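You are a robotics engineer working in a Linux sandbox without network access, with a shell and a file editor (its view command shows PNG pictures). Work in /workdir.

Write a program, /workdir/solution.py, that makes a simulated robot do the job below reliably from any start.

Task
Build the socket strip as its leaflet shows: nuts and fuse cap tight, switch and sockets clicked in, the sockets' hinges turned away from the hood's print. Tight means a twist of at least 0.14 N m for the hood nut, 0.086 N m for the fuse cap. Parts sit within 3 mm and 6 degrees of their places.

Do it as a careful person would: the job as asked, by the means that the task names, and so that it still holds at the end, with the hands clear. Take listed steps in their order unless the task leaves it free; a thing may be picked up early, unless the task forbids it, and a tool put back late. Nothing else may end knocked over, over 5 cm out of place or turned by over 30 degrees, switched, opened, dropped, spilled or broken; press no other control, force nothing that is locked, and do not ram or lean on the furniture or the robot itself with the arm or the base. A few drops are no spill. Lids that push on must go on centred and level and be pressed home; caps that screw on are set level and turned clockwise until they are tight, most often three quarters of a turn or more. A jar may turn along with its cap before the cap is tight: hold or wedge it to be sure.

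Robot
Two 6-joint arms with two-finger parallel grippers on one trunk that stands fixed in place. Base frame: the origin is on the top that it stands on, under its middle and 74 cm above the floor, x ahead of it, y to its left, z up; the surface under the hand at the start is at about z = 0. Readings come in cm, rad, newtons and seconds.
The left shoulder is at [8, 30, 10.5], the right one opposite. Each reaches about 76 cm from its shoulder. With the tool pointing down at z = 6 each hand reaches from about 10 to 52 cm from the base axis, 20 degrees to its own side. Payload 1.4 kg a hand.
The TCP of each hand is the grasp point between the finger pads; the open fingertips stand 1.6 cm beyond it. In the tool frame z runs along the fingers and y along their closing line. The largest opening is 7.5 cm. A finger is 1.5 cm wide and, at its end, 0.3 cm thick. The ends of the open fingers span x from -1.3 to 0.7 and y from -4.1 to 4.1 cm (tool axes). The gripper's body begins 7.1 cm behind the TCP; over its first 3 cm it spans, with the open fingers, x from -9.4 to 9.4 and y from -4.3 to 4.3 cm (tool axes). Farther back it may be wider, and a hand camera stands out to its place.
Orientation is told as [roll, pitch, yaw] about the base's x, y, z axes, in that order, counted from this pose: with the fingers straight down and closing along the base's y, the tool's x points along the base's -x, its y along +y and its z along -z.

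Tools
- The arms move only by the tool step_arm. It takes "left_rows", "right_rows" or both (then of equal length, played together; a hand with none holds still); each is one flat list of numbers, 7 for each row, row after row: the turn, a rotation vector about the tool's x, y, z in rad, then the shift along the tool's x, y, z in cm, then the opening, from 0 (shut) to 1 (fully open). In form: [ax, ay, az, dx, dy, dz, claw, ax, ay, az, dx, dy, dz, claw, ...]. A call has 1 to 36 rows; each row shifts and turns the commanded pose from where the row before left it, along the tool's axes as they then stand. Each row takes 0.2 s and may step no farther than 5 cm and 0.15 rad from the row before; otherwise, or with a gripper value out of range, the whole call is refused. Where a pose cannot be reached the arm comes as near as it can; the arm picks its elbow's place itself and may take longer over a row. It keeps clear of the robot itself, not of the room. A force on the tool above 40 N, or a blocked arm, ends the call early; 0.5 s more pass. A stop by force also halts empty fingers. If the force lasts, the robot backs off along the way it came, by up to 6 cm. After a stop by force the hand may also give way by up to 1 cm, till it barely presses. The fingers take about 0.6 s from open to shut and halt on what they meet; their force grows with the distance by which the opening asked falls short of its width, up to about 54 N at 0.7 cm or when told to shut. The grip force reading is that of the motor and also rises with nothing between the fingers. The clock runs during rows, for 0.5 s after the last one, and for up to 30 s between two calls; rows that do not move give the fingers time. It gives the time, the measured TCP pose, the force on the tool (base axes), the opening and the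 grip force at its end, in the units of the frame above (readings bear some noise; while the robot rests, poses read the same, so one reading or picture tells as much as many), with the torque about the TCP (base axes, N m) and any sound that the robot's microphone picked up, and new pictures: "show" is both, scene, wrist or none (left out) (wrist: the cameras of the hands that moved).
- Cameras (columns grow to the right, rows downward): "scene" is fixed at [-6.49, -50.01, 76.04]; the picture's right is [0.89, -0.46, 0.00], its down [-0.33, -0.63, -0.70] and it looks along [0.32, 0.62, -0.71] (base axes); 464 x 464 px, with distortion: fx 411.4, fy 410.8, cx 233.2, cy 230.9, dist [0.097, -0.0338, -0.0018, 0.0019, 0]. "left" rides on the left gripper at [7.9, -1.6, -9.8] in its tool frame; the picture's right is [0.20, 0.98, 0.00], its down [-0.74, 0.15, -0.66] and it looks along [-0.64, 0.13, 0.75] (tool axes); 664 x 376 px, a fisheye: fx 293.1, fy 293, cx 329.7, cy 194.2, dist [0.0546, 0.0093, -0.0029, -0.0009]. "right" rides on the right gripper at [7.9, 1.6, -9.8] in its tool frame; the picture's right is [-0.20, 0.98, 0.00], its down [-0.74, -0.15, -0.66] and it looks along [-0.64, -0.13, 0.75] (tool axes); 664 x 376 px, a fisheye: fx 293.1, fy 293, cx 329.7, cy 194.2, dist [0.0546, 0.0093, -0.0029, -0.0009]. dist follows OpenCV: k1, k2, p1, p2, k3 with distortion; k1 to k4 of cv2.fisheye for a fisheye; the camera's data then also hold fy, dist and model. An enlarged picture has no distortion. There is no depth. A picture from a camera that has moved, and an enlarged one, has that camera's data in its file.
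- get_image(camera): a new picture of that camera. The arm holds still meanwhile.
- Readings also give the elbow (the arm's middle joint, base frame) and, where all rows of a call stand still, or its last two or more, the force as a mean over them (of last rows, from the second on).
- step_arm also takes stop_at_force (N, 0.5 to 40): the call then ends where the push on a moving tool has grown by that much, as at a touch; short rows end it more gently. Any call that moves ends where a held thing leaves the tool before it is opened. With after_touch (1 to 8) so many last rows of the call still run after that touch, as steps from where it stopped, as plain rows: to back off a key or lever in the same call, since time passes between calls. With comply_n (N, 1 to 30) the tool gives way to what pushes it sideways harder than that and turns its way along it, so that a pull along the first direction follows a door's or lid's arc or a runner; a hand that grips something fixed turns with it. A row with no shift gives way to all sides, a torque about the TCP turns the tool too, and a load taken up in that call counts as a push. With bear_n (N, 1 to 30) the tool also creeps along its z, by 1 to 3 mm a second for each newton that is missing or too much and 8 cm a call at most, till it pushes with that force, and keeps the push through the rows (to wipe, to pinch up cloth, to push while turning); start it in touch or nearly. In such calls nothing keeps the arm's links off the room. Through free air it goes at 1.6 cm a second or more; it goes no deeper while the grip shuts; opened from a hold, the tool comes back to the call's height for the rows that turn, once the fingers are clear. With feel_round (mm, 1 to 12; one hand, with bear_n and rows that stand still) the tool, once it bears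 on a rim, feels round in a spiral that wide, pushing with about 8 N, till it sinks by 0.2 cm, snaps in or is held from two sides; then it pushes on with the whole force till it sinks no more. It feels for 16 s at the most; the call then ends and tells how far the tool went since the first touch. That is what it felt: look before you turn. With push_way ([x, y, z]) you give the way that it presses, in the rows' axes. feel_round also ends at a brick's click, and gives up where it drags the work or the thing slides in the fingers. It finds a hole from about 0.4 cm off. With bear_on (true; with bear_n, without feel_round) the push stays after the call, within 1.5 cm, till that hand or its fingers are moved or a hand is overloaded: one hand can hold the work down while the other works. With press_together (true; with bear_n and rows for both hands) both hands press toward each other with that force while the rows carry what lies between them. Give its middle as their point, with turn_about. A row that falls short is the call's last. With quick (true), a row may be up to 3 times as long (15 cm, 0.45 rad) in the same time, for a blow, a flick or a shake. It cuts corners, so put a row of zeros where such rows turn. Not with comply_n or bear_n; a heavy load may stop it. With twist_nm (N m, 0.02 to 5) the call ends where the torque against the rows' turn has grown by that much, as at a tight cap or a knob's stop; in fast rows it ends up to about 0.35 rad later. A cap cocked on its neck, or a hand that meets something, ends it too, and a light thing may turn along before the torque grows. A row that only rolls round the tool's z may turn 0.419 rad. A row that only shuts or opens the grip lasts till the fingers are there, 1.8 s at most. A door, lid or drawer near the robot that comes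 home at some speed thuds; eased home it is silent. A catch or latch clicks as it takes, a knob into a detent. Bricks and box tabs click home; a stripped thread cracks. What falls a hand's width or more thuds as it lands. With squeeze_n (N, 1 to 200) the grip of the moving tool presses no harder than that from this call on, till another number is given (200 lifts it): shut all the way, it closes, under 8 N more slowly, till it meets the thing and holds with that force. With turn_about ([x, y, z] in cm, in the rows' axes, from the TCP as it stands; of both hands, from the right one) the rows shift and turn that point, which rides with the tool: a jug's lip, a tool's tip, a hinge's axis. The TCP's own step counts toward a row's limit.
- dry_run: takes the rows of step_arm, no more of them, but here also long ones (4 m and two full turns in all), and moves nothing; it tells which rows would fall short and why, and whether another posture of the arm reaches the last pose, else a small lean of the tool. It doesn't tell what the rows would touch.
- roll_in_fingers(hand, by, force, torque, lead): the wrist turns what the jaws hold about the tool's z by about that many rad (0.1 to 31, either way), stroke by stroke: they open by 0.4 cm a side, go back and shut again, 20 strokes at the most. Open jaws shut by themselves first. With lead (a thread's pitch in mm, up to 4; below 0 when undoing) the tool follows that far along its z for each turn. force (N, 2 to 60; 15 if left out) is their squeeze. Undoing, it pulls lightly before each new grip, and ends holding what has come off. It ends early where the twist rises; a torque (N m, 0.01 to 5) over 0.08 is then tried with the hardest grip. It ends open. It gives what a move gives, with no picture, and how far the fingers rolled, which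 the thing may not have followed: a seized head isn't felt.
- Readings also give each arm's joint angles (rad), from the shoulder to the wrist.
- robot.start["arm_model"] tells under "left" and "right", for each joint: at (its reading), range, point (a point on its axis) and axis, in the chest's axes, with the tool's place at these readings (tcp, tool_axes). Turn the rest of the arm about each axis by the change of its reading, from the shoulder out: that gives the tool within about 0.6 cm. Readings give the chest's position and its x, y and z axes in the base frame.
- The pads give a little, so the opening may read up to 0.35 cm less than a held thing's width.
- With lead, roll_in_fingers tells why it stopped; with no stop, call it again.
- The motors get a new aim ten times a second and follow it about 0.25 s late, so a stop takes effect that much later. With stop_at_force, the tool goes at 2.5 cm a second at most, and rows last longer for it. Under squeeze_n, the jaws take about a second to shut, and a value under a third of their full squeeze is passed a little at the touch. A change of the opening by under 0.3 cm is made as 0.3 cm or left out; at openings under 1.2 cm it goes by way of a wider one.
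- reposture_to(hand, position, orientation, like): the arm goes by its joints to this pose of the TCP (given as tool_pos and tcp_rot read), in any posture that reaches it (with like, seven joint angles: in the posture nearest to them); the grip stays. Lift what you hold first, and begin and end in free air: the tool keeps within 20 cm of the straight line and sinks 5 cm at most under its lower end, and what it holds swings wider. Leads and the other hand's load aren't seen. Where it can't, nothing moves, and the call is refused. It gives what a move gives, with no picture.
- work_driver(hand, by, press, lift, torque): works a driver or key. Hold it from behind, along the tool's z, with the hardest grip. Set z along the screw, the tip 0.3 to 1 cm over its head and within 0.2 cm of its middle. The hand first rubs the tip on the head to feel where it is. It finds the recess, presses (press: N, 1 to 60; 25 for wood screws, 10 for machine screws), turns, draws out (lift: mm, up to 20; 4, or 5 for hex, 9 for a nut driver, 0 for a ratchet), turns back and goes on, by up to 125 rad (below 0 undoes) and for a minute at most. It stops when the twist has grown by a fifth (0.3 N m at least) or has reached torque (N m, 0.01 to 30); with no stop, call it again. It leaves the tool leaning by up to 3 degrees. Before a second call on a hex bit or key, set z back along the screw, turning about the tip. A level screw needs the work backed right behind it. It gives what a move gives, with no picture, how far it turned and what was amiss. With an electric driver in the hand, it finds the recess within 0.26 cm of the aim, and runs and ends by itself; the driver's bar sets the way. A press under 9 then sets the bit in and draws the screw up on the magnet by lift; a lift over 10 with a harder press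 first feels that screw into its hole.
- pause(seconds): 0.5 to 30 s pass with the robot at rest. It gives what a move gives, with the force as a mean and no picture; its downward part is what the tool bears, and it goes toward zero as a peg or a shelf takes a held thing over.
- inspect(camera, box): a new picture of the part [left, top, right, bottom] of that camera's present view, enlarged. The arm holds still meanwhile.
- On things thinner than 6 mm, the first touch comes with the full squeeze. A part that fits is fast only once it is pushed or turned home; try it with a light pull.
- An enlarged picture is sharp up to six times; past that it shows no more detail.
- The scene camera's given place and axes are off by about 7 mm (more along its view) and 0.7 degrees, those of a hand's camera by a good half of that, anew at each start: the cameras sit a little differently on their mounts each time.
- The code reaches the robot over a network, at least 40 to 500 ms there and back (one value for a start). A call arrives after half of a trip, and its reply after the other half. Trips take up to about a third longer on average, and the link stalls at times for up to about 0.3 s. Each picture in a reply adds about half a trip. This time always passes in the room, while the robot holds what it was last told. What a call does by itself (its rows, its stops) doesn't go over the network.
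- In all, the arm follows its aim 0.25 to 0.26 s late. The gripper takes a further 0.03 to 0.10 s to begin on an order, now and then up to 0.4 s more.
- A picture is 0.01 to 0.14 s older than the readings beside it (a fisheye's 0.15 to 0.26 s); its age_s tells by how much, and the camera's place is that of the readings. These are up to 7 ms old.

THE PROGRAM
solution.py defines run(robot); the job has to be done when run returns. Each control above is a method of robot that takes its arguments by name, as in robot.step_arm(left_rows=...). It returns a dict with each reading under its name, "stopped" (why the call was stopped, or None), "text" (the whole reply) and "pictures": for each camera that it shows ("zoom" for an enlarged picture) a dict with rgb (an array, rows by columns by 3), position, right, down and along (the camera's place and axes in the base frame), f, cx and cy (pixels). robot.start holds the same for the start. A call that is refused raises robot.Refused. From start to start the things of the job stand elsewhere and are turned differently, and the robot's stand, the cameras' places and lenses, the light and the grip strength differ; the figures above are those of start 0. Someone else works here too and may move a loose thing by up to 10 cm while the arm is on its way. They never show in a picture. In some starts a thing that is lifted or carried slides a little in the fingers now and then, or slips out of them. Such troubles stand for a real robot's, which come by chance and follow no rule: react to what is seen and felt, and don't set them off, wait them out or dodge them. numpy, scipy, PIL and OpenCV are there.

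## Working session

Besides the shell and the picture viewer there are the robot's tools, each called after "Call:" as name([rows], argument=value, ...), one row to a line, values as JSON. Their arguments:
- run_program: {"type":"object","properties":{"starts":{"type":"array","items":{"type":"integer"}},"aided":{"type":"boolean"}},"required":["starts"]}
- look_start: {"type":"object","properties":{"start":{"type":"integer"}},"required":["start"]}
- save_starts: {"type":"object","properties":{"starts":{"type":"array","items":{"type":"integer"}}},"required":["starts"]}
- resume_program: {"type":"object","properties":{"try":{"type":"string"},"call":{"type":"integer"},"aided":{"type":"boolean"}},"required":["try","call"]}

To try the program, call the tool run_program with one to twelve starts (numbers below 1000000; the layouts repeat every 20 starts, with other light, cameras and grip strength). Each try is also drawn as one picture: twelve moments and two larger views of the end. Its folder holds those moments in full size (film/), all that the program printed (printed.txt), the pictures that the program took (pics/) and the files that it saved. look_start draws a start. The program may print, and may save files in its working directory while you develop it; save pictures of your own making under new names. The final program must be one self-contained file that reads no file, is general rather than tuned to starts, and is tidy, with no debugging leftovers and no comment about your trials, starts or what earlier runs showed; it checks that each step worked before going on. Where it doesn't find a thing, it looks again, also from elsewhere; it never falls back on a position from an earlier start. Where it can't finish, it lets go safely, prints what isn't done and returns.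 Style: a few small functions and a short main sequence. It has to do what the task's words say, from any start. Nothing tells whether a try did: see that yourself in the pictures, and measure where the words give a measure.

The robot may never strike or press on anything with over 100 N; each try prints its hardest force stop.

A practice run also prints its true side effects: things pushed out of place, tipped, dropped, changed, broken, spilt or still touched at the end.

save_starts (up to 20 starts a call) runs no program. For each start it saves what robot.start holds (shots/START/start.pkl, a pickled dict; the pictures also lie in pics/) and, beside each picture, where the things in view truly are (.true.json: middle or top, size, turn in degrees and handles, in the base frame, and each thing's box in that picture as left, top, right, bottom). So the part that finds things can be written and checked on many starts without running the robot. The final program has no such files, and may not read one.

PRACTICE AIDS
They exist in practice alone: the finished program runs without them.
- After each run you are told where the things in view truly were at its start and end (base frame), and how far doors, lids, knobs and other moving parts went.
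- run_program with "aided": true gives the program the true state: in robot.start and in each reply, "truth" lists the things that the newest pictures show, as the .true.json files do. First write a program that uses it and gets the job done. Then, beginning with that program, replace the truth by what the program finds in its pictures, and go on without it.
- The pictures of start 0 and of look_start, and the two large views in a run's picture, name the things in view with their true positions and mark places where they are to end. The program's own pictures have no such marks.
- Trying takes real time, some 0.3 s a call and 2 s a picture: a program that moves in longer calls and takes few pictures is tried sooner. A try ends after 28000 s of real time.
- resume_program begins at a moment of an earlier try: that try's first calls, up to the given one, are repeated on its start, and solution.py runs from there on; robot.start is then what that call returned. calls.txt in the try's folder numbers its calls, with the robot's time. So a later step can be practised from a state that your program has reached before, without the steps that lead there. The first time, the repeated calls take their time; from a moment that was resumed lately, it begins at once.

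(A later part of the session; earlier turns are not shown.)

```bash
cd /workdir && cat src/f_parts.py src/g_scene.py src/h_motion.py
```

```text
# ---------------------------------------------------------------- the parts and where they are


class Part:
    """A part of the kit. It is at frame; seat is its place on the strip, and it looks the same each symmetry degrees."""

    def __init__(self, kind, shape, symmetry, seat=None, name=None):
        self.kind, self.name, self.shape, self.symmetry, self.seat = kind, name or kind, shape, symmetry, seat
        self.low, self.high = shape.points.min(0), shape.points.max(0)
        self.radius = norm(shape.points[:, :2], axis=1).max()
        self.frame = None

    @property
    def body(self):
        return Body(self.shape, self.frame)

    @property
    def middle(self):
        return apply(self.frame, (self.low + self.high) / 2)


def kit():
    """The parts in the order in which the leaflet puts them on the base."""
    bars = [Part("bar", bar_shape(colour), 180, shift(4.2, y, 0.3), f"{name} bar") for name, (y, colour) in LANES.items()]
    return [*bars,
            Part("gland", gland_shape(), 360, shift(-15, 0, 0.3)),
            Part("block", block_shape(), 180, shift(SWITCH_X, 0, 0.3)),
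            Part("hood", hood_shape(), 360, shift(z=0.3)),
            *(Part("nut", nut_shape(), 0, shift(x, 0, 4.1)) for x in STUDS),
            Part("fuse", fuse_shape(), 0, shift(TUBE, 0, 2.0)),
            Part("cap", cap_shape(), 0, shift(TUBE, 0, 4.1)),
            Part("switch", switch_shape(), 360, shift(SWITCH_X, 0, 2.32)),
            *(Part("socket", socket_shape(), 360, shift(x, 0, 1.9)) for x in SOCKET_XS)]


def flat(frame):
    return shift(*frame[:2, 3]) @ spin(z=heading(frame))


class Calibration:
    """A Kalman filter over the arms' errors and the places of the parts that lie on the table."""

    def __init__(self, arms, parts):
        self.arms = arms
        self.rows = {arm: slice(9 * i, 9 * i + 9) for i, arm in enumerate(arms)}
        self.rows.update({part: slice(18 + 3 * i, 21 + 3 * i) for i, part in enumerate(parts)})
        self.spread = np.zeros((18 + 3 * len(parts),) * 2)
        self.last = {arm: arm.read for arm in arms}
        for arm in arms:
            # In the posture that an arm starts in, its offsets turn the tool but hardly shift it.
            causes = np.eye(9)
            causes[6:, :6] = -arm.chain.motion(arm.read)[1][:3]
            causes *= [0.01, 0.02, 0.025, 0.06, 0.03, 0.04, 0.3, 0.2, 0.25]
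            self.spread[self.rows[arm], self.rows[arm]] = causes @ causes.T
        for part in parts:
            self.forget(part)

    def forget(self, part, distance=1.0, degrees=8.0):
        rows = self.rows[part]
        self.spread[rows], self.spread[:, rows] = 0, 0
        self.spread[rows, rows] = np.diag(np.square([distance, distance, np.radians(degrees)]))

    def expect(self, picture, part):
        """How the part's pose as seen changes with the filter's numbers, and that pose's covariance."""
        arm = picture.arm
        own = self.rows[arm].start + np.arange(6)
        self.spread[own, own] += 0.002 ** 2 * np.minimum(norm(picture.read - self.last[arm]), 1)
        self.last[arm] = picture.read
        motion = arm.chain.motion(picture.read + arm.error[:6])[1]
        shifts = motion[:3] + np.cross(motion[3:].T, part.frame[:3, 3] - picture.tool[:3, 3]).T
        back = part.frame[:3, :3].T
        rates = np.zeros((6, len(self.spread)))
        rates[:, self.rows[arm]] = -np.block([[back @ shifts, back], [back @ motion[3:], np.zeros((3, 3))]])
        rates[[0, 1, 5], self.rows[part]] = np.eye(3)
        ray = np.r_[apply(inv(part.frame), picture.eye) * 0.015 / part.radius, 0, 0, 0]
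        return rates, rates @ self.spread @ rates.T + np.outer(ray, ray) + leeway(0.06, 0.2 + 1 / part.radius)

    def learn(self, picture, part, fit):
        rates, spread = self.expect(picture, part)
        gain = self.spread @ rates.T @ inv(spread)
        change = gain @ twist(inv(part.frame) @ fit.frame)
        self.spread -= gain @ (spread - inv(fit.info)) @ gain.T
        for thing, rows in self.rows.items():
            if thing in self.arms:
                thing.error = thing.error + change[rows]
            elif thing.frame is not None:
                thing.frame = thing.frame @ pose([*change[rows][:2], 0], [0, 0, change[rows][2]])
        picture.update()


def find_fingers(picture):
    """Correct the place of a hand's camera by where the fingers show in its picture."""
    fingers = picture.fingers._replace(blind=False)
    _, frame = slide(picture, fingers, [], 1.3)
    fit = refine(picture, fingers._replace(frame=frame), [], frame, leeway(0.6, 0.3), (20, 12, 6, 3))
    if fit.quality > 0.4:
        picture.arm.mount = inv(fit.frame) @ picture.frame
    return fit.quality
# ---------------------------------------------------------------- looking


class Scene:
    """What is known of the arms and the parts. Parts that are seated become one shape with the strip."""

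    def __init__(self, robot):
        self.robot = robot
        self.arms = [Arm(robot, hand) for hand in ("left", "right")]
        self.strip, self.holder = Part("base", base_shape(), 360), Part("holder", holder_shape(), 90)
        self.kit = kit()
        self.parts = [self.strip, self.holder, *self.kit]
        self.calibration = Calibration(self.arms, self.parts)
        self.seated = []

    def lying(self, but=None):
        """The parts that are known to be on the table."""
        held = [arm.load for arm in self.arms]
        return [part for part in self.parts if part.frame is not None and part is not but and part not in held]

    def seat(self, part):
        self.seated.append(part)
        part.frame = None
        solids = [moved(each.seat, solid) for each in self.seated for solid in each.shape.solids]
        self.strip.shape = Shape(solids + base_shape().solids)

    def around(self, picture, body):
        """The bodies that may hide a body in the picture, or show behind it."""
        arm = picture.arm
        bodies = [part.body for part in self.lying()]
        if arm.load:
            bodies.append(Body(arm.load.shape, picture.tool @ arm.grip))
        low, high = picture.bounds(body)
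        near = [picture.fingers]
        for other in bodies:
            first, last = picture.bounds(other)
            if other.shape is not body.shape and (first < high).all() and (last > low).all():
                near.append(other)
        return near

    def match(self, picture, body, spread):
        """Fit a body whose pose has this covariance: roughly first if it may be far off."""
        others, prior = self.around(picture, body), body.frame
        reach = 2.5 * np.sqrt(np.diag(spread)[:3].max())
        if reach > 0.6:
            body = body._replace(frame=slide(picture, body, others, min(reach, 4))[1])
        return refine(picture, body, others, prior, spread, (20, 12, 6, 3))

    def measure(self, picture, part):
        """Fit a part on the table; a good fit corrects its place and the arm's error."""
        fit = self.match(picture, part.body, self.calibration.expect(picture, part)[1])
        seen = inv(picture.tool) @ fit.frame
        if fit.quality > GOOD:
            self.calibration.learn(picture, part, fit)
        return fit._replace(frame=picture.tool @ seen)

    def measure_load(self, picture, spread):
        """Fit the part in the hand; a good fit corrects the grip."""
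        arm = picture.arm
        fit = self.match(picture, Body(arm.load.shape, picture.tool @ arm.grip), spread)
        if fit.quality > GOOD:
            arm.grip = inv(picture.tool) @ fit.frame
        return fit

    def look(self, arm, part):
        return self.measure(arm.picture(part.middle, max(part.radius + 1.5, 4.5)), part)
# ---------------------------------------------------------------- moving

CRUISE = 7.5  # the height at which fingertips and loads cross the table
ROOM = 0.04  # rad that joints keep from their limits


def lowest(arm, frame):
    """The height of the lowest point of the hand and its load with the tool at the frame."""
    points = hand_shape(round(arm.opening, 1)).points
    if arm.load:
        points = np.vstack([points, apply(arm.grip, arm.load.shape.points)])
    return apply(frame, points)[:, 2].min()


def raised(arm, frame, height=CRUISE):
    """The frame lifted till all is above the height, and leaned outward as far as the joints need it."""
    x, y, _ = frame[:3, 3] - arm.chain.foot
    axis = np.array([y, -x, 0]) / np.hypot(x, y)
    for inward, lean in itertools.product((0, 3, 6), np.radians(np.arange(0, 50, 2))):
        leaned = pose(frame[:3, 3] + inward * np.cross(axis, [0, 0, 1]), pose(turn=axis * lean)[:3, :3] @ frame[:3, :3])
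        leaned = shift(z=max(height - lowest(arm, leaned), 0)) @ leaned
        if arm.room(leaned) > ROOM / 2:
            return leaned
    raise Failure("the arm cannot rise there")


def straight(arm, start, end, step=2.5):
    """Joint angles along the straight way between two frames."""
    way = twist(inv(start) @ end)
    count = 1 + int(max(norm(way[:3]) / step, norm(way[3:]) / 0.14))
    route = [arm.solve(start @ pose(*np.split(way * share / count, 2))) for share in range(1, count + 1)]
    return [angles for angles in route if np.isfinite(angles).all()]


def leading(arm, route):
    """The route with its end pushed on by as much as friction keeps the joints back."""
    before = [arm.read, *route][-2]
    return [*route[:-1], route[-1] + DRAG * np.tanh((route[-1] - before) / 0.003)]


def upright_way(arm, frame):
    """Joint angles from the frame straight up, as far as the joints allow, and on to the height for crossing."""
    top = raised(arm, frame)
    rungs = [shift(z=z) @ frame for z in np.arange(0, min(top[2, 3] - frame[2, 3], 4.6), 1.5)]
    rungs = [frame, *itertools.takewhile(lambda rung: arm.room(rung) > 0, rungs[1:])]
    return [*map(arm.solve, rungs), *straight(arm, rungs[-1], top)]


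def way_to(arm, frame):
    """The route up, across the table and down to the frame."""
    up, down = upright_way(arm, arm.tool), upright_way(arm, frame)[::-1]
    between = np.linspace(up[-1], down[0], 2 + int(np.abs(up[-1] - down[0]).max() / 0.4))[1:-1]
    return [*up[1:], *(arm.solve(raised(arm, arm.tool_at(angles), CRUISE - 0.5)) for angles in between), *down]


def travel(arm, frame):
    route = leading(arm, way_to(arm, frame))
    if not arm.play([*route, route[-1]]):
        raise Failure("the arm was stopped on its way")


def move(arm, frame, step=2.5, **options):
    return arm.play(leading(arm, straight(arm, arm.tool, frame, step)), **options)


def shaking(route, first, last, shoulder=1.0):
    """The route with a shake on it that frees the joints from friction; its size goes from first to last."""
    sizes = np.linspace(first, last, len(route)) * (-1) ** np.arange(len(route))
    return [*(np.array(route) + sizes[:, None] * DRAG * [1, shoulder, -1, 1, 1, 1]), route[-1]]


def settle(arm, frame, tolerance=0.08, tries=3):
    """Bring the tool right to the frame."""
    goal = aim = arm.solve(frame)
    for _ in range(tries):
        miss = twist(inv(frame) @ arm.tool)
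        if norm(miss[:2]) < tolerance and abs(miss[2]) < 2 * tolerance and norm(miss[3:]) < 0.01:
            break
        arm.play(shaking([aim] * 8, 1.8, 0.6))
        aim = aim + 0.5 * (goal - arm.read)


def ease_up(arm, height):
    """Rise straight up with the joints kept free, so that the hand does not swerve."""
    arm.play(shaking(straight(arm, arm.tool, shift(z=height) @ arm.tool, 0.35), 1.2, 1.2))


def press(arm, point, force):
    """Push down on a point with the force, and let up again."""
    motion = arm.chain.motion(arm.read + arm.error[:6])[1]
    push = np.array([0, 0, -force])
    strain = motion.T @ np.r_[push, np.cross(point - arm.tool[:3, 3], push)] / STIFFNESS
    arm.play([arm.read + share * strain for share in (0.2, 0.4, 0.6, 0.8, 1, 1, 1)])
    heard = arm.reply["text"]
    arm.play([arm.read + share * strain for share in (0.6, 0.3, 0)])
    return heard


def set_fingers(arm, opening, **options):
    arm.opening = opening
    arm.play([arm.aim], **options)


def park(arm):
    """Fold the arm up, out of the other's way."""
    side = np.sign(arm.chain.foot[1])
    spot = pointing(arm.chain.foot + [21, 5 * side, 21], 13 * side, 30)
    if norm((arm.tool - spot)[:3, 3]) > 4:
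        travel(arm, spot)
```

```bash
cd /workdir && cat src/i_plan.py src/j_work.py src/k_fit.py
```

```text
# ---------------------------------------------------------------- choosing an arm and a grip

# In a part's frame: where the fingertips go, which way the tool faces, and the part's width between the fingers.
Hold = namedtuple("Hold", "tips yaw width")
HOLDS = {
    "bar": [Hold((0, 0, 0.3), yaw, 0.6) for yaw in (0, 180)],
    "gland": [Hold((-2.05, 0, 0.7), 0, 2.77), Hold((-1.5, 0, 0.75), 180, 2.77)],
    "block": [Hold((0, 0, 0.7), yaw, 1.8 if yaw % 180 else 3.8) for yaw in range(0, 360, 90)],
    "hood": [Hold((0, 0, 1.6), yaw, 6) for yaw in (0, 180)],
    "nut": [Hold((0, 0, 0.3), yaw, 2.14) for yaw in range(0, 360, 30)],
    "fuse": [Hold((0, 0, 2.1), yaw, 0.6) for yaw in range(0, 360, 30)],
    "cap": [Hold((0, 0, 0.6), yaw, 1.94) for yaw in range(0, 360, 30)],
    "switch": [Hold((0, 0, 1.35), yaw, 3.3) for yaw in (0, 180)],
    "socket": [Hold((0, 0, 2.65), yaw, 4.35) for yaw in (90, 270)],
}
TILTS = (0, 10, 20, 30, 40, -15, -30)
Grip = namedtuple("Grip", "cost arm hold tool goal")


def tool_for(hold, tilt=0):
    """The tool's pose in the part's frame."""
    return pointing(hold.tips, hold.yaw, tilt) @ shift(z=-FINGERTIP - 0.5 * abs(np.sin(np.radians(tilt))))


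def gape(hold):
    return min(hold.width + 1.4, WIDEST)


def clearance(scene, part, tool, width):
    """The gap, up to 1 cm, between the hand and everything but the part."""
    hand = hand_shape(round(width, 1))
    gap = min(1, 3 * apply(tool, hand.points)[:, 2].min())
    for other in scene.lying(but=part):
        if norm((other.frame - tool)[:2, 3]) < other.radius + 15:
            gap = other.shape.gap(apply(inv(other.frame) @ tool, hand.wire), gap)
            gap = hand.gap(apply(inv(tool) @ other.frame, other.shape.points), gap)
    return gap


def risk(scene, arm, part, tool, width):
    """How undesirable it is to have the hand there: infinite if it cannot be."""
    room = min(arm.room(tool), arm.room(shift(z=2.5) @ tool))
    gap = clearance(scene, part, tool, width) if room > ROOM else 0
    return np.inf if gap < 0.05 else 0.15 / room + 10 * (1 - gap) ** 3


def ranked(grips):
    return sorted((grip for grip in grips if grip.cost < np.inf), key=lambda grip: grip.cost)


def taking(scene, part, start, grips):
    """Those of the grips that can be had with the part at the start, the best first."""
    return ranked(grip._replace(cost=grip.cost + risk(scene, grip.arm, part, start @ grip.tool, gape(grip.hold)))
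                  for grip in grips)


def leaving(scene, part, grip, goals):
    """The grip with the best of the goals for it to leave the part at."""
    costs = [risk(scene, grip.arm, part, goal @ grip.tool, grip.hold.width + 0.3) for goal in goals]
    return grip._replace(cost=grip.cost + min(costs), goal=goals[np.argmin(costs)])


def seating_grips(scene, part):
    """The upright grips with which the part can be brought to the mouth of its seat."""
    mouth = shift(z=FITS[part.kind].entry) @ scene.strip.frame @ part.seat
    goals = [mouth @ spin(z=turn) for turn in range(0, 360, part.symmetry or 30)]
    return ranked(leaving(scene, part, Grip(0, arm, hold, tool_for(hold), None), goals)
                  for arm in scene.arms for hold in HOLDS[part.kind])


def free_places(scene, part):
    """Poses on the open table between the arms and the strip where the part would have room."""
    x, y = scene.strip.frame[:2, 3]
    spots = itertools.product(np.arange(17, x + 9, 2.0), np.arange(y - 28, y + 28, 2.0))
    places = [shift(*spot) @ spin(z=turn) for spot in spots for turn in range(0, 360, 30)]
    outline = part.shape.points * [1, 1, 0] if part.radius > 4 else disc(part.radius, [0], MAT, sides=8).points
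    outline = np.vstack([outline * share + [0, 0, 0.2] for share in (0, 0.3, 0.6, 1)])[::1 + len(outline) // 20]
    points = np.array([apply(place, outline) for place in places])
    room = np.full(len(places), 3.0)
    for other in scene.lying(but=part):
        local = apply(inv(other.frame), points)
        outside = np.maximum(other.low - local, local - other.high)[..., :2]
        room = np.minimum(room, norm(np.maximum(outside, 0), axis=2).min(1))
    return [place for place, gap in zip(places, room) if gap >= min(room.max(), 3) - 1e-6]


def relay_grips(scene, part, seating):
    """Grips that bring the part to a free place from which a seating grip can take it."""
    grips = [Grip((tilt / 15) ** 2, arm, hold, tool_for(hold, tilt), None)
             for arm in scene.arms for hold in HOLDS[part.kind] for tilt in TILTS]
    seating = seating[:1] if part.symmetry == 0 else seating
    ease = {}
    for index, place in enumerate(places := free_places(scene, part)):
        ease[index] = max(min(grip.arm.room(place @ grip.tool), 0.35) for grip in seating)
    found = []
    for grip in taking(scene, part, part.frame, grips)[:10]:
        def merit(index):
            room = min(ease[index], grip.arm.room(places[index] @ grip.tool), 0.3)
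            return room - 0.002 * norm((places[index] - part.frame)[:2, 3])
        goals = [places[index] for index in sorted(ease, key=merit)[-12:] if taking(scene, part, places[index], seating)]
        found += [leaving(scene, part, grip, goals)] if goals else []
    return ranked(found)


def allowed(part, grips):
    """The first of the grips that the robot can get to without meeting itself."""
    return next((grip for grip in grips[:10] if grip.arm.allows(way_to(grip.arm, part.frame @ grip.tool))), None)
# ---------------------------------------------------------------- picking and placing

SQUEEZE = {"fuse": 15, "hood": 30}


def clear_way(scene, arm):
    for other in scene.arms:
        if other is not arm:
            park(other)


def look_at_load(scene, arm, spread):
    part = arm.load
    picture = arm.picture(apply(arm.tool @ arm.grip, (part.low + part.high) / 2), max(part.radius + 1.5, 4))
    return scene.measure_load(picture, spread)


def pick(scene, part, grip):
    arm, hold = grip.arm, grip.hold
    clear_way(scene, arm)
    arm.opening = gape(hold)
    travel(arm, shift(z=part.high[2] + 1.0 - hold.tips[2]) @ part.frame @ grip.tool)
    if scene.look(arm, part).quality < GOOD:
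        raise Failure(f"the {part.name} is not where it was")
    grasp = part.frame @ grip.tool
    move(arm, shift(z=0.25) @ grasp)
    settle(arm, grasp, 0.12, 2)
    set_fingers(arm, 0, squeeze_n=SQUEEZE.get(part.kind, 45))
    if abs(arm.width - hold.width) > 0.45:
        raise Failure(f"the fingers missed the {part.name}")
    arm.load, arm.grip = part, inv(arm.tool) @ part.frame
    if part.kind == "fuse":
        ease_up(arm, 2)
    arm.play(leading(arm, upright_way(arm, arm.tool)[1:]))
    look_at_load(scene, arm, leeway([0.25, 0.25, 0.1], [1, 1, 3]))


def let_go(arm):
    """Open the fingers a little and draw them off the part."""
    part, place = arm.load, arm.tool @ arm.grip
    arm.play([arm.read])
    set_fingers(arm, max(arm.width + 0.8, 1.3) if part.kind != "hood" else WIDEST)
    part.frame, arm.load = place, None
    ease_up(arm, apply(place, part.shape.points)[:, 2].max() - lowest(arm, arm.tool) + 0.8)


def put_down(scene, arm, place):
    part = arm.load
    travel(arm, shift(z=1) @ place @ inv(arm.grip))
    arm.play(shaking(straight(arm, arm.tool, shift(z=-0.15) @ place @ inv(arm.grip), 0.2), 1.2, 0.6))
    let_go(arm)
    part.frame = flat(part.frame)
    scene.calibration.forget(part, 0.3, 3)


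def fetch(scene, part):
    """Take the part in a grip that can seat it, by way of a free place if need be; returns the arm."""
    for _ in range(3):
        seaters = seating_grips(scene, part)
        grip = allowed(part, taking(scene, part, part.frame, seaters))
        if grip:
            part.seat = inv(scene.strip.frame) @ shift(z=-FITS[part.kind].entry) @ grip.goal
            pick(scene, part, grip)
            return grip.arm
        grip = allowed(part, relay_grips(scene, part, seaters))
        if not grip:
            break
        pick(scene, part, grip)
        put_down(scene, grip.arm, grip.goal)
    raise Failure(f"no hand can take the {part.name}")
# ---------------------------------------------------------------- bringing parts into their seats

# Heights over the seat at which a part first meets it and at which it comes to rest, and the spacing of trial spots.
# A part with a square foot goes in with one corner first: that corner, its dips in degrees and how far inside it starts.
Fitting = namedtuple("Fitting", "entry rest spacing corner dips insets", defaults=[(0, 0)] * 3)
FITS = {
    "bar": Fitting(0.58, 0, 0),
    "gland": Fitting(1.8, 0, 0.06, (0.13, 1.29), (12, 8), (0.14, 0.25)),
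    "block": Fitting(0.5, 0, 0.06, (0.9, 1.9), (10, 5), (0.25, 0.25)),
    "hood": Fitting(1.9, 0.15, 0.1),
    "nut": Fitting(1.7, 0.35, 0.08),
    "fuse": Fitting(3.03, 2.0, 0.06),
    "cap": Fitting(0.93, 0.2, 0.08),
    "switch": Fitting(1.78, 0.7, 0.06, (0.98, 1.39), (8, 6), (0.25, 0.25)),
    "socket": Fitting(2.2, 0.2, 0.07),
}


def look_at_seat(scene, arm, part):
    """A picture of a part's seat, and where the strip is in it."""
    picture = arm.picture(apply(scene.strip.frame @ part.seat, (0, 0, 0.5 + FITS[part.kind].entry)),
                          min(max(part.radius + 2, 6), 12))
    scene.calibration.forget(scene.strip, 0.4, 2)
    strip = scene.measure(picture, scene.strip)
    if strip.quality < GOOD:
        raise Failure("the strip is not where it was")
    return picture, strip.frame


def sight(scene, arm):
    """Look at the load and the strip together; returns where the load's seat is."""
    picture, strip = look_at_seat(scene, arm, arm.load)
    if scene.measure_load(picture, leeway(0.1, [0.5, 0.5, 1.5])).quality < GOOD:
        look_at_load(scene, arm, leeway(0.4, 5))
    return strip @ arm.load.seat


def seating(scene, arm, part, heights):
    """Look for a part that was let go at these heights over its seat; returns the seat and its pose from there."""
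    picture, strip = look_at_seat(scene, arm, part)
    goal = strip @ part.seat
    fits = [scene.match(picture, Body(part.shape, goal @ shift(z=z)), leeway([0.23, 0.2, 0.23], 3)) for z in heights]
    fit = max(fits, key=lambda fit: fit.quality)
    part.frame = fit.frame
    return goal, inv(goal) @ fit.frame


def trace(arm, goal, tool, places, step=0.1, size=1.2):
    """Shake the tool along a line of places; they are shifts of its pose in the goal's frame."""
    places = np.array(places, float)
    way = [np.linspace(a, b, 2 + int(norm(b - a) / step))[1:] for a, b in zip(places, places[1:])]
    arm.play(shaking([arm.solve(goal @ shift(*place) @ tool) for place in np.vstack(way)], size, size))


def lay_bar(scene, arm):
    """Set a bar on its slots and nudge it till its own weight drops it in, one end after the other."""
    part, entry = arm.load, FITS["bar"].entry
    goal, side = hover(scene, arm), np.sign(arm.grip[0, 0])
    held = inv(arm.grip)
    tool = pointing((held[0, 3], 0, 0.85 + FINGERTIP), heading(held @ DOWN))
    x, touch = -0.2 * side, held[2, 3] + entry - tool[2, 3]
    trace(arm, goal, tool, [(x, 0, touch + 1), (x, 0, touch + 0.4), (x, 0, touch - 0.1)], 0.07, 1.6)
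    arm.load = None
    for _ in range(6):
        set_fingers(arm, 1.0)
        trace(arm, goal, tool, [(x, y, 0) for y in (0, 0.6, -0.6, 0.6, 0)], 0.12)
        goal, off = seating(scene, arm, part, [0.3])
        if off[2, 3] < 0.36 and abs(off[2, 0]) < 0.024 and abs(off[0, 3]) < 0.15:
            return True
        side = -np.sign(off[2, 0]) if abs(off[2, 0]) > 0.024 else -np.sign(off[0, 3])
        x = (inv(goal) @ arm.tool)[0, 3] - tool[0, 3]
        push = side * 0.55 - off[0, 3] if abs(off[2, 0]) > 0.024 else side * 0.35 - off[0, 3]
        set_fingers(arm, 0, squeeze_n=6)
        trace(arm, goal, tool, [(x, 0, 0), (x + push, 0, 0)], 0.08)
        x += push - 0.15 * side
    return False


def hover(scene, arm):
    """Bring the load over its seat; returns where that is. The hood is sighted from aside, as it hides the strip."""
    part, entry = arm.load, FITS[arm.load.kind].entry
    over = shift(z=entry + 1) @ scene.strip.frame @ part.seat @ inv(arm.grip)
    if part.kind != "hood":
        travel(arm, over)
        return sight(scene, arm)
    side = scene.strip.frame[:3, 1] * np.sign(scene.strip.frame[:3, 1] @ (arm.chain.foot - over[:3, 3]))
    travel(arm, shift(*8 * side + [0, 0, 3.5]) @ over)
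    goal = sight(scene, arm)
    move(arm, shift(z=6.2) @ goal @ inv(arm.grip))
    trace(arm, goal, inv(arm.grip), [(0, 0, 6.2), (0, 0, entry + 0.5)], 0.3)
    return goal


def level_way(top, bottom):
    return [shift(z=z) for z in [top] * 4 + list(np.linspace(top, bottom, 8))]


def corner_way(fit, sides):
    """Poses over the seat: a corner dips in, slides into the mouth's corner, and the part comes upright."""
    keys = np.array([(-1, 0.35, 1), (-1, -0.3, 1), (0.5, -0.35, 1), (0.6, -0.65, 0), (0.3, -0.75, 0)])
    corner, insets, dips = np.multiply(sides, [fit.corner, fit.insets, fit.dips])
    way = []
    for share in [0] * 5 + list(np.linspace(0, 4, 30)):
        inset, z, dip = (np.interp(share, range(5), column) for column in keys.T)
        way.append(shift(*corner + inset * insets, fit.entry + z) @ spin(-dip * dips[1], dip * dips[0]) @ shift(*-corner))
    return way


def corner_ways(scene, arm, goal):
    """The ways in with a corner first for which the hand has room, the best first."""
    part, fit = arm.load, FITS[arm.load.kind]
    ways = [corner_way(fit, sides) for sides in itertools.product((1, -1), repeat=2) if any(fit.dips)]
    costs = [risk(scene, arm, part, goal @ shift(z=0.15) @ way[12] @ inv(arm.grip), arm.width) for way in ways]
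    return [ways[index] for index in np.argsort(costs) if costs[index] < np.inf]


def peck(arm, goal, spot, way):
    """Follow a way down on a spot of the goal with the load; returns where it has got to."""
    arm.play(shaking([arm.solve(goal @ shift(*spot) @ frame @ inv(arm.grip)) for frame in way], 1.8, 1.3))
    return (inv(goal) @ arm.tool @ arm.grip)[:3, 3]


def insert(scene, arm):
    """Try spot after spot with the load till it has sunk into its seat; returns whether it has."""
    part, fit = arm.load, FITS[arm.load.kind]
    goal = hover(scene, arm)
    corners = corner_ways(scene, arm, goal)
    middle, height, misses = np.zeros(2), fit.entry, 0
    for _ in range(30):
        spot = middle + fit.spacing * np.sqrt(misses) * np.array([np.cos(2.4 * misses), np.sin(2.4 * misses)])
        outside = height == fit.entry
        way = level_way(height + 0.3 * (misses > 0 or outside), max(height - 0.7, fit.rest - 0.4))
        *place, reached = peck(arm, goal, spot, corners[misses % len(corners)] if outside and corners else way)
        if corners and outside or misses % 5 == 4 and part.kind != "hood":
            goal = sight(scene, arm)
            *place, reached = (inv(goal) @ arm.tool @ arm.grip)[:3, 3]
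            middle = np.zeros(2)
        if reached < fit.rest + 0.22:
            scene.strip.frame = flat(arm.tool @ arm.grip @ inv(part.seat)) if part.kind == "hood" else scene.strip.frame
            return True
        misses += 1
        if reached < height - 0.33:
            middle, height, misses = np.array(place), reached, 0
        if misses > MISSES.get(part.kind, 12):
            break
    return False
MISSES = {"nut": 7, "cap": 5, "socket": 7, "block": 4, "switch": 4}


def yaw_range(scene, arm, centre):
    """The widest span of headings, first to last clockwise, in which the hand can stand over a point."""
    yaws = np.arange(360, -361, -10) + round(heading(arm.tool @ DOWN))
    fine = [arm.room(pointing(centre, yaw)) > 0.08 for yaw in yaws]
    spans = [[yaw for yaw, _ in group] for ok, group in itertools.groupby(zip(yaws, fine), lambda pair: pair[1]) if ok]
    span = max(spans, key=len)
    return span[0], span[-1]
```

```bash
cd /workdir && cat dev/prod.py dev/harness.py dev/exp.py dev/fake.py dev/replay.py dev/mont.py solution.py
```

```text
# loads the production modules into the caller's globals:  exec(open('/workdir/dev/prod.py').read())
import glob,pickle,json,sys,os,time
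sys.path.insert(0,'/workdir/dev')
_src=globals().get('SRC','/workdir/src')
for _f in sorted(glob.glob(_src+'/[a-z]_*.py')): exec(compile(open(_f).read(),_f,'exec'))
from mont import mont
np.set_printoptions(precision=3,suppress=True,linewidth=200)
def draw(pic,body,others=(),im=None,k=1.5,gain=1.):
    if im is None: im=cv2.convertScaleAbs(cv2.resize(pic.rgb,None,fx=k,fy=k,interpolation=cv2.INTER_CUBIC),alpha=gain)
    e=outline(pic,body,others,spacing=4,limit=3000)
    if len(e.points)<2: return im
    o,s=edge_offsets(pic,body.frame,e,3); ok=(s*np.exp(-.5*(o/1.6)**2)).max(1)
    for p,g in zip((pic.pixels(apply(body.frame,e.points))+.5)*k-.5,ok):
        cv2.circle(im,tuple(np.round(p*16).astype(int)),12,(0,255,255) if g>.3 else (255,0,255),-1,cv2.LINE_AA,4)
    return im
def truth(s):
    out=[]
    for c in ('scene','left','right'):
        for t in json.load(open(f'/workdir/shots/{s%20}/pics/000_{c}.true.json'))['things']:
            if not any(o['name']==t['name'] and o['centre']==t['centre'] for o in out): out.append(t)
    return out
class Recorder:
    """wraps the robot and logs every call"""
    def __init__(s,robot): s.robot=robot; s.start=robot.start; s.Refused=robot.Refused; s.log=[]
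    def __getattr__(s,name):
        f=getattr(s.robot,name)
        def call(**k):
            r=f(**k); s.log.append((name,k,dict(r))); return r
        return call
    def save(s,**extra): pickle.dump(dict(start=dict(s.start),log=s.log,**extra),open('log.pkl','wb'))
# dev helpers for runs: exec after prod.py
KIND={'strip base':'base','brown bus bar':'brown bar','green bus bar':'green bar','blue bus bar':'blue bar','terminal block':'block','strip gland':'gland','strip hood':'hood','cartridge fuse':'fuse','hood nut':'nut','snap-in socket':'socket','rocker switch':'switch','fuse cap':'cap'}
def part_frame(t):
    n=KIND[t['name']]; F=shift(*t['centre'][:2])@spin(z=t['yaw'])
    if n=='gland': F=F@spin(z=90)@shift(x=1.31)
    if n=='fuse': F=F@shift(z=.4)
    return F
def aided(scene,things):
    for t in things:
        if t['name'] in KIND:
            for p in scene.parts:
                if p.name==KIND[t['name']] and p.frame is None:
                    p.frame=part_frame(t); scene.calibration.forget(p,.3,3)
                    if p.kind=='fuse': scene.holder.frame=flat(p.frame); scene.calibration.forget(scene.holder,.3,3)
                    break
class Tap:
    """wraps the robot: counts and logs calls"""
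    def __init__(s,robot,first=0): s.robot=robot; s.start=robot.start; s.Refused=robot.Refused; s.n=first; s.log=[]; s.real={}; s.f=open('trace.txt','w')
    def __getattr__(s,name):
        f=getattr(s.robot,name)
        def call(**k):
            t0=time.time(); r=f(**k); s.real[name]=s.real.get(name,0)+time.time()-t0; s.n+=1; s.log.append((s.n,name,k,dict(r)))
            if name not in('inspect','dry_run','get_image'):
                keep=[l for l in r['text'].split('\n') if not re.match(r'(t|left_\w+|right_\w+|(left|right)_joint angles|chest \w+|truth):',l)]
                h='left' if 'left_rows' in k or k.get('hand')=='left' else 'right'
                o={a:(len(b)//7 if 'rows' in a else b) for a,b in k.items()}
                s.say(name,o,'t',r.get('t'),r.get(h+'_tool_pos'),'F',r.get(h+'_ft_force'),'w',r.get(h+'_gripper_width'),' | '.join(keep)[:600])
            return r
        return call
    def say(s,*a): print(f'[{s.n}]',*a,file=s.f,flush=True)
    def save(s,**extra): pickle.dump(dict(start=dict(s.start),log=s.log,**extra),open('log.pkl','wb'))
import re
def state(scene):
    P=scene.parts; C=scene.calibration
    return dict(start=scene.first,arms=[dict(error=a.error,mount=a.mount,aim=a.aim,command=a.command,opening=a.opening,grip=a.grip,load=P.index(a.load) if a.load else None) for a in scene.arms],
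        frames=[p.frame for p in P],seats=[p.seat for p in P],seated=[P.index(p) for p in scene.seated],spread=C.spread.copy())
def checkpoint(scene,name=''):
    n=scene.robot.n; pickle.dump(state(scene),open(f'state{n}.pkl','wb')); scene.robot.say('CHECKPOINT',name)
def restore(robot,st):
    now=robot.start; robot.start=st['start']; scene=Scene(robot); scene.first=st['start']; P=scene.parts
    for a,d in zip(scene.arms,st['arms']):
        a.__dict__.update(d); a.load=P[d['load']] if d['load'] is not None else None
        if now is not None and 'left_tool_pos' in now: a.note(now)
    for p,s in zip(P,st['seats']): p.seat=s
    for i in st['seated']: scene.seat(P[i])
    for p,f in zip(P,st['frames']): p.frame=f
    scene.calibration.spread=st['spread']
    return scene
def resume(robot,run,n): return restore(Tap(robot,n),pickle.load(open(f'/workdir/runs/{run}/state{n}.pkl','rb')))
def fresh(robot):
    scene=Scene(Tap(robot)); scene.first=dict(robot.start); return scene
_match=Scene.match
def match(self,picture,body,spread):
    fit=_match(self,picture,body,spread); name=[p.name for p in self.parts if p.shape is body.shape]; name=(name or ['x'])[0].replace(' ','_')
    d=twist(inv(body.frame)@fit.frame)
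    if hasattr(self.robot,'say'):
        self.robot.say(f'  fit {name} q={fit.quality:.2f} n={fit.count} d={d[:3].round(2)} {np.degrees(d[3:]).round(1)}')
        b=body._replace(frame=fit.frame); picture.im=draw(picture,b,self.around(picture,b),getattr(picture,'im',None),k=1)
        cv2.imwrite(f'fit{self.robot.n:04d}.jpg',picture.im[...,::-1],[1,90])
    return fit
Scene.match=match
def quick_start(robot):
    scene=fresh(robot); aided(scene,robot.start['truth']); T=scene.robot; L,R=scene.arms
    for A in (L,R):
        A.reset_aim(); park(A); T.say('fingers',find_fingers(A.picture(apply(A.tool,[0,0,0]),5.6)))
    aided(scene,[t for t in T.get_image(camera='scene')['truth'] if t['name'] in KIND and all(p.frame is None or norm(p.frame[:2,3]-part_frame(t)[:2,3])>1 for p in scene.parts)])
    for A,views in ((R,((60,22),(10,18))),(L,((-20,0),(-80,-6)))):
        clear_way(scene,A)
        for yaw,dx in views:
            p=apply(scene.strip.frame,[0,0,13])+[0,-dx,0]; d=p-A.chain.foot; p=A.chain.foot+d*[*[min(1,42/norm(d[:2]))]*2,1]
            travel(A,raised(A,pointing(p,yaw))); scene.look(A,scene.strip)
    return scene
def res(*a): print(*a,file=open('res.txt','a'))
def vec(F):
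    e=twist(F); return '(%+.0f %+.0f %+.0f|%+.1f %+.1f %+.1f)'%(*e[:3]*100,*np.degrees(e[3:]))
_sight=sight
def sight(scene,arm):
    b0=scene.strip.frame; g=_sight(scene,arm)
    res(f'  [{scene.robot.n}] sight',vec(inv(g)@arm.tool@arm.grip),'base',(scene.strip.frame-b0)[:2,3].round(1),'w',arm.width); return g
_seating=seating
def seating(scene,arm,part,heights):
    b0=scene.strip.frame; g,o=_seating(scene,arm,part,heights)
    res(f'  [{scene.robot.n}] seating',vec(o),'base',(scene.strip.frame-b0)[:2,3].round(1),'tool',vec(inv(g)@arm.tool@DOWN@shift(z=-FINGERTIP)).split('|')[0]); return g,o
_pick=pick
def pick(scene,part,grip):
    res(f'[{scene.robot.n}] pick',part.name,grip.arm.hand,'cost %.1f'%grip.cost,'yaw',grip.hold.yaw,'tilt %.0f'%np.degrees(np.arccos(-grip.tool[2,2])),'to',grip.goal[:2,3].round()); _pick(scene,part,grip)
    res('   grip off',vec(grip.tool@grip.arm.grip),'w',grip.arm.width)
def heard(arm): return [l for l in arm.reply['text'].split('\n') if not re.match(r'(t|left_[\w ]+|right_[\w ]+|chest \w+|truth|(left|right) joints allow.*):',l)]
_peck=peck
def peck(arm,goal,spot,way):
    p=_peck(arm,goal,spot,way); print('%+.0f%+.0f:%.0f/%.0f%s'%(*p*100,arm.reading('ft_force')[2],heard(arm) or ''),end=' ',file=open('res.txt','a')); return p
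SKIP=['bar']
def zlog(scene,arm,part): return vec(inv(scene.strip.frame@part.seat)@arm.tool@arm.grip)
def assemble(scene):
    for part in scene.kit:
        if part in scene.seated or part.kind in SKIP: continue
        checkpoint(scene,part.name)
        arm=fetch(scene,part); checkpoint(scene,'held')
        ok=insert(scene,arm); res('  inserted',ok,zlog(scene,arm,part),heard(arm))
        if not ok and part.kind not in('nut','cap','socket'):
            if part.kind=='hood': return
            ease_up(arm,1); put_down(scene,arm,min(free_places(scene,part),key=lambda p:-min(arm.room(p@inv(arm.grip)),.3))); continue
        if part.kind in('nut','cap'):
            if not ok: g=sight(scene,arm); peck(arm,g,(0,0),level_way(FITS[part.kind].entry+.3,FITS[part.kind].entry-.7))
            sight(scene,arm); screw_test(scene,arm,part,part is scene.kit[7])
        else:
            if part.kind=='socket': res('  press',[l for l in press(arm,(arm.tool@arm.grip)[:3,3],25).split('\n') if 'sound' in l or 'click' in l]); sight(scene,arm)
            let_go(arm)
        if part.kind=='switch':
            seating(scene,arm,part,[0,.5,1]); set_fingers(arm,0,squeeze_n=10)
            top=pointing(apply(scene.strip.frame@part.seat,(0,0,2.42+FINGERTIP)),heading(arm.tool@DOWN)); settle(arm,shift(z=1)@top); move(arm,shift(z=-.1)@top,.3)
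            res('  press',[l for l in press(arm,apply(arm.tool,(0,0,FINGERTIP)),25).split('\n') if 'sound' in l or 'click' in l],vec(inv(top)@arm.tool)); arm.opening=4; ease_up(arm,1.5)
        seating(scene,arm,part,[-.5,0,.5,1])
        scene.seat(part)
def rest(robot):
    scene=quick_start(robot); T=scene.robot
    try: assemble(scene)
    except Failure as e: print('FAIL',e)
    finally: T.save(); res({k:round(v) for k,v in T.real.items()},'cpu',round(time.process_time()))
def cage(robot):
    scene=quick_start(robot); T=scene.robot
    try:
        for part in scene.kit[:3]:
            arm=fetch(scene,part)
            for trial in range(2):
                ok=lay_bar(scene,arm); res('  laid',ok)
                if trial==0:
                    hold=[h for h in HOLDS['bar'] if inv(tool_for(h))[0,0]*arm.grip[0,0]>0][0]
                    settle(arm,flat(part.frame)@shift(z=part.frame[2,3]+.1)@tool_for(hold),.12,2)
                    set_fingers(arm,0,squeeze_n=25); arm.load=part; arm.grip=inv(arm.tool)@part.frame
                    ease_up(arm,1.6); look_at_load(scene,arm,leeway([.25,.25,.15],3))
            ease_up(arm,1.5); scene.seat(part)
    except Failure as e: print('FAIL',e)
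    finally: T.save()

def screw_test(scene,arm,part,destroy):
    hold=HOLDS[part.kind][0]; arm.play([arm.read]); arm.load=None; set_fingers(arm,hold.width+1.2); checkpoint(scene,'screw')
    g,off=seating(scene,arm,part,[0,.35]); home=g[:3,3].copy()
    plan=[8]*7+([15,25,40] if destroy else [15])
    for k,F in enumerate(plan):
        c=g[:3,3]+[0,0,hold.tips[2]+FINGERTIP+max(off[2,3],0)]
        first,last=yaw_range(scene,arm,c); mid=(first+last)/2; half=min((first-last)/2,90 if F==8 else 30)
        now=heading(arm.tool@DOWN); now=mid+wrap(now-mid)
        arm.play([arm.solve(pointing(c,y)) for y in np.linspace(now,mid+half,2+int(abs(now-mid-half)/8))])
        settle(arm,pointing(c,mid+half),.07,2); set_fingers(arm,0,squeeze_n=F); out=[f'{F}N w{arm.width} span {2*half:.0f}:']
        yaws=np.linspace(mid+half,mid-half,25)[1:]
        for chunk in np.split(yaws,3):
            arm.play(shaking([arm.solve(pointing(c-[0,0,.15],y)) for y in chunk],1.2,1.2))
            e=twist(inv(pointing(c,chunk[-1]))@arm.tool)
            out.append('lag%.0f tz%.2f e%+.0f%+.0f%+.0f %s'%((arm.aim-arm.read)[5]*1000,arm.reading('ft_torque')[2],*e[:3]*100,heard(arm) or ''))
        arm.play([arm.read]); set_fingers(arm,hold.width+1.2); res('  ',*out)
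        g,off=seating(scene,arm,part,[0,.35])
    ease_up(arm,2.5)
# replays a recorded run: Fake(run) answers each call with the recorded reply
class Done(Exception): pass
class Fake:
    class Refused(Exception): pass
    def __init__(s,run):
        D=pickle.load(open(f'/workdir/runs/{run}/log.pkl','rb')); s.start=D['start']; s.log=list(D['log'])
    def __getattr__(s,name):
        def call(**k):
            if not s.log: raise Done
            n,nm,kk,r=s.log.pop(0); assert nm==name,(n,nm,name); return r
        return call
def load(run):
    D=pickle.load(open(f'/workdir/runs/{run}/log.pkl','rb'))
    class R: start=D['start']
    arms={h:Arm(R,h) for h in ('left','right')}; pics=[]
    for name,k,r in D['log']:
        if 'left_tool_pos' in r:
            for a in arms.values(): a.note(r)
        if name=='inspect' and k['camera'] in arms: pics.append(HandPicture(arms[k['camera']],r['pictures']['zoom']))
    return D,list(arms.values()),pics
def truthframe(t): return shift(*t['centre'][:2])@spin(z=t['yaw'])
import sys,glob
from PIL import Image, ImageDraw
def mont(fs,cols,out='/tmp/a.png',scale=1,crop=None):
    ims=[Image.open(f).convert('RGB') if isinstance(f,str) else Image.fromarray(f) for f in fs]
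    if crop: ims=[i.crop(crop) for i in ims]
    ims=[i.resize((int(i.width*scale),int(i.height*scale)),Image.LANCZOS) for i in ims]
    w=max(i.width for i in ims);h=max(i.height for i in ims)
    W=Image.new('RGB',(w*cols,h*((len(ims)+cols-1)//cols)))
    for k,i in enumerate(ims):
        if isinstance(fs[k],str): ImageDraw.Draw(i).text((2,2),fs[k].split('/')[-1][:-4],fill=(255,255,0))
        W.paste(i,((k%cols)*w,(k//cols)*h))
    W.save(out)
if __name__=='__main__':
    mont(sys.argv[3:],int(sys.argv[1]),scale=float(sys.argv[2]))
exec(open('/workdir/dev/prod.py').read()); exec(open('/workdir/dev/harness.py').read())
exec(open('/workdir/dev/exp.py').read())
def run(robot):
    y=[t for t in robot.start['truth'] if t['name']=='strip base'][0]['centre'][1]
    SKIP.extend(['gland','block'] if y>18 else ['gland','nut','cap','fuse'] if y>12 else ['gland','block','nut'])
    rest(robot)
```

```bash
cd /workdir && python3 dev/mont.py 4 1 shots/{0,4,6,8,12,13,17,19}/pics/000_scene.png && cat runs/028_start6/res.txt | tail -40; cat runs/028_start1/res.txt | tail -60
```

```text
[17] pick hood left cost 2.1 yaw 0 tilt 0 to [32. 11.]
   grip off (-1 +3 +7|+0.8 -0.3 -0.0) w 5.98
  [26] sight (-38 -790 +571|-0.4 +1.2 +0.1) base [-0.  -0.2] w 5.98
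+10+1:196/4 +4-2:185/6 +13-12:185/5 +8+2:130/-0 +13+3:60/0 +20+10:36/2   inserted True (-0 -0 +36|+0.1 -0.5 +0.0) []
  [38] seating (+5 +12 +18|+0.7 -1.2 +0.2) base [-0.1  0. ] tool (-10 -4 +450
[39] pick fuse left cost 2.0 yaw 90 tilt 10 to [39. 29.]
{'reposture_to': 3, 'step_arm': 107, 'inspect': 25, 'get_image': 2, 'dry_run': 3} cpu 6
[17] pick block left cost 1.0 yaw 180 tilt 0 to [34. 22.]
   grip off (-21 -4 -19|-0.9 +2.3 +0.1) w 3.7
  [25] sight (-11 +6 +141|+0.5 +0.2 -0.1) base [-0.1  0. ] w 3.7
-9-4:32/3   [28] sight (-3 -5 +34|-0.4 -0.9 -0.1) base [-0. -0.] w 3.7
+8+22:-10/2   [31] sight (-10 -3 -10|+0.4 -1.0 -0.0) base [-0.2  0.2] w 3.7
  inserted True (-9 -2 -9|+0.4 -1.0 -0.0) []
  [35] seating (-2 -2 -2|+0.1 -0.6 -0.0) base [-0.1  0.1] tool (+13 +12 +193
[36] pick hood left cost 1.0 yaw 0 tilt 0 to [34. 16.]
   grip off (-9 +2 +6|+0.5 +0.2 -0.0) w 5.98
  [45] sight (-40 -812 +581|-0.8 +0.8 +0.0) base [ 0.1 -0.1] w 5.98
-1-2:195/6 -5-8:126/-0 -5-10:59/1 -4-12:56/4 -4-8:55/5 -2-14:55/4 +2-5:2/1   inserted True (-0 +0 +3|-0.1 -0.3 -0.0) []
  [58] seating (+2 +16 -6|+0.4 +0.1 +0.7) base [-0.1  0.1] tool (+3 -4 +422
[59] pick switch left cost 1.1 yaw 180 tilt 0 to [33. 22.]
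   grip off (+14 -5 +18|-0.9 -1.2 +0.4) w 3.22
  [70] sight (+7 -11 +263|-0.4 +1.1 -1.3) base [0.1 0. ] w 3.22
-8-13:88/-1   [73] sight (-13 -0 +84|-0.1 -0.3 +0.4) base [-0.1 -0.1] w 3.22
  inserted True (-13 +0 +85|-0.3 -0.3 +0.4) []
  [77] seating (-15 -1 +3|-0.5 -0.9 +0.1) base [ 0.  -0.1] tool (-32 -6 +396
  press [] (+4 -4 -22|+0.2 +0.1 +0.1)
  [85] seating (-9 -1 -8|-0.3 -0.2 +0.1) base [0.7 0.1] tool (+22 -94 +384
[86] pick socket right cost 1.0 yaw 270 tilt 10 to [25. -6.]
   grip off (-4 -4 +23|-1.0 -1.8 +0.2) w 4.62
[102] pick socket right cost 0.7 yaw 270 tilt 0 to [23. -6.]
   grip off (+0 -10 -12|-0.3 +0.1 -0.1) w 4.31
[115] pick socket right cost 0.7 yaw 270 tilt 0 to [21. -6.]
   grip off (-3 -1 +12|-0.0 +0.6 +0.0) w 4.31
{'reposture_to': 2, 'step_arm': 315, 'inspect': 54, 'get_image': 1, 'dry_run': 10} cpu 16
```

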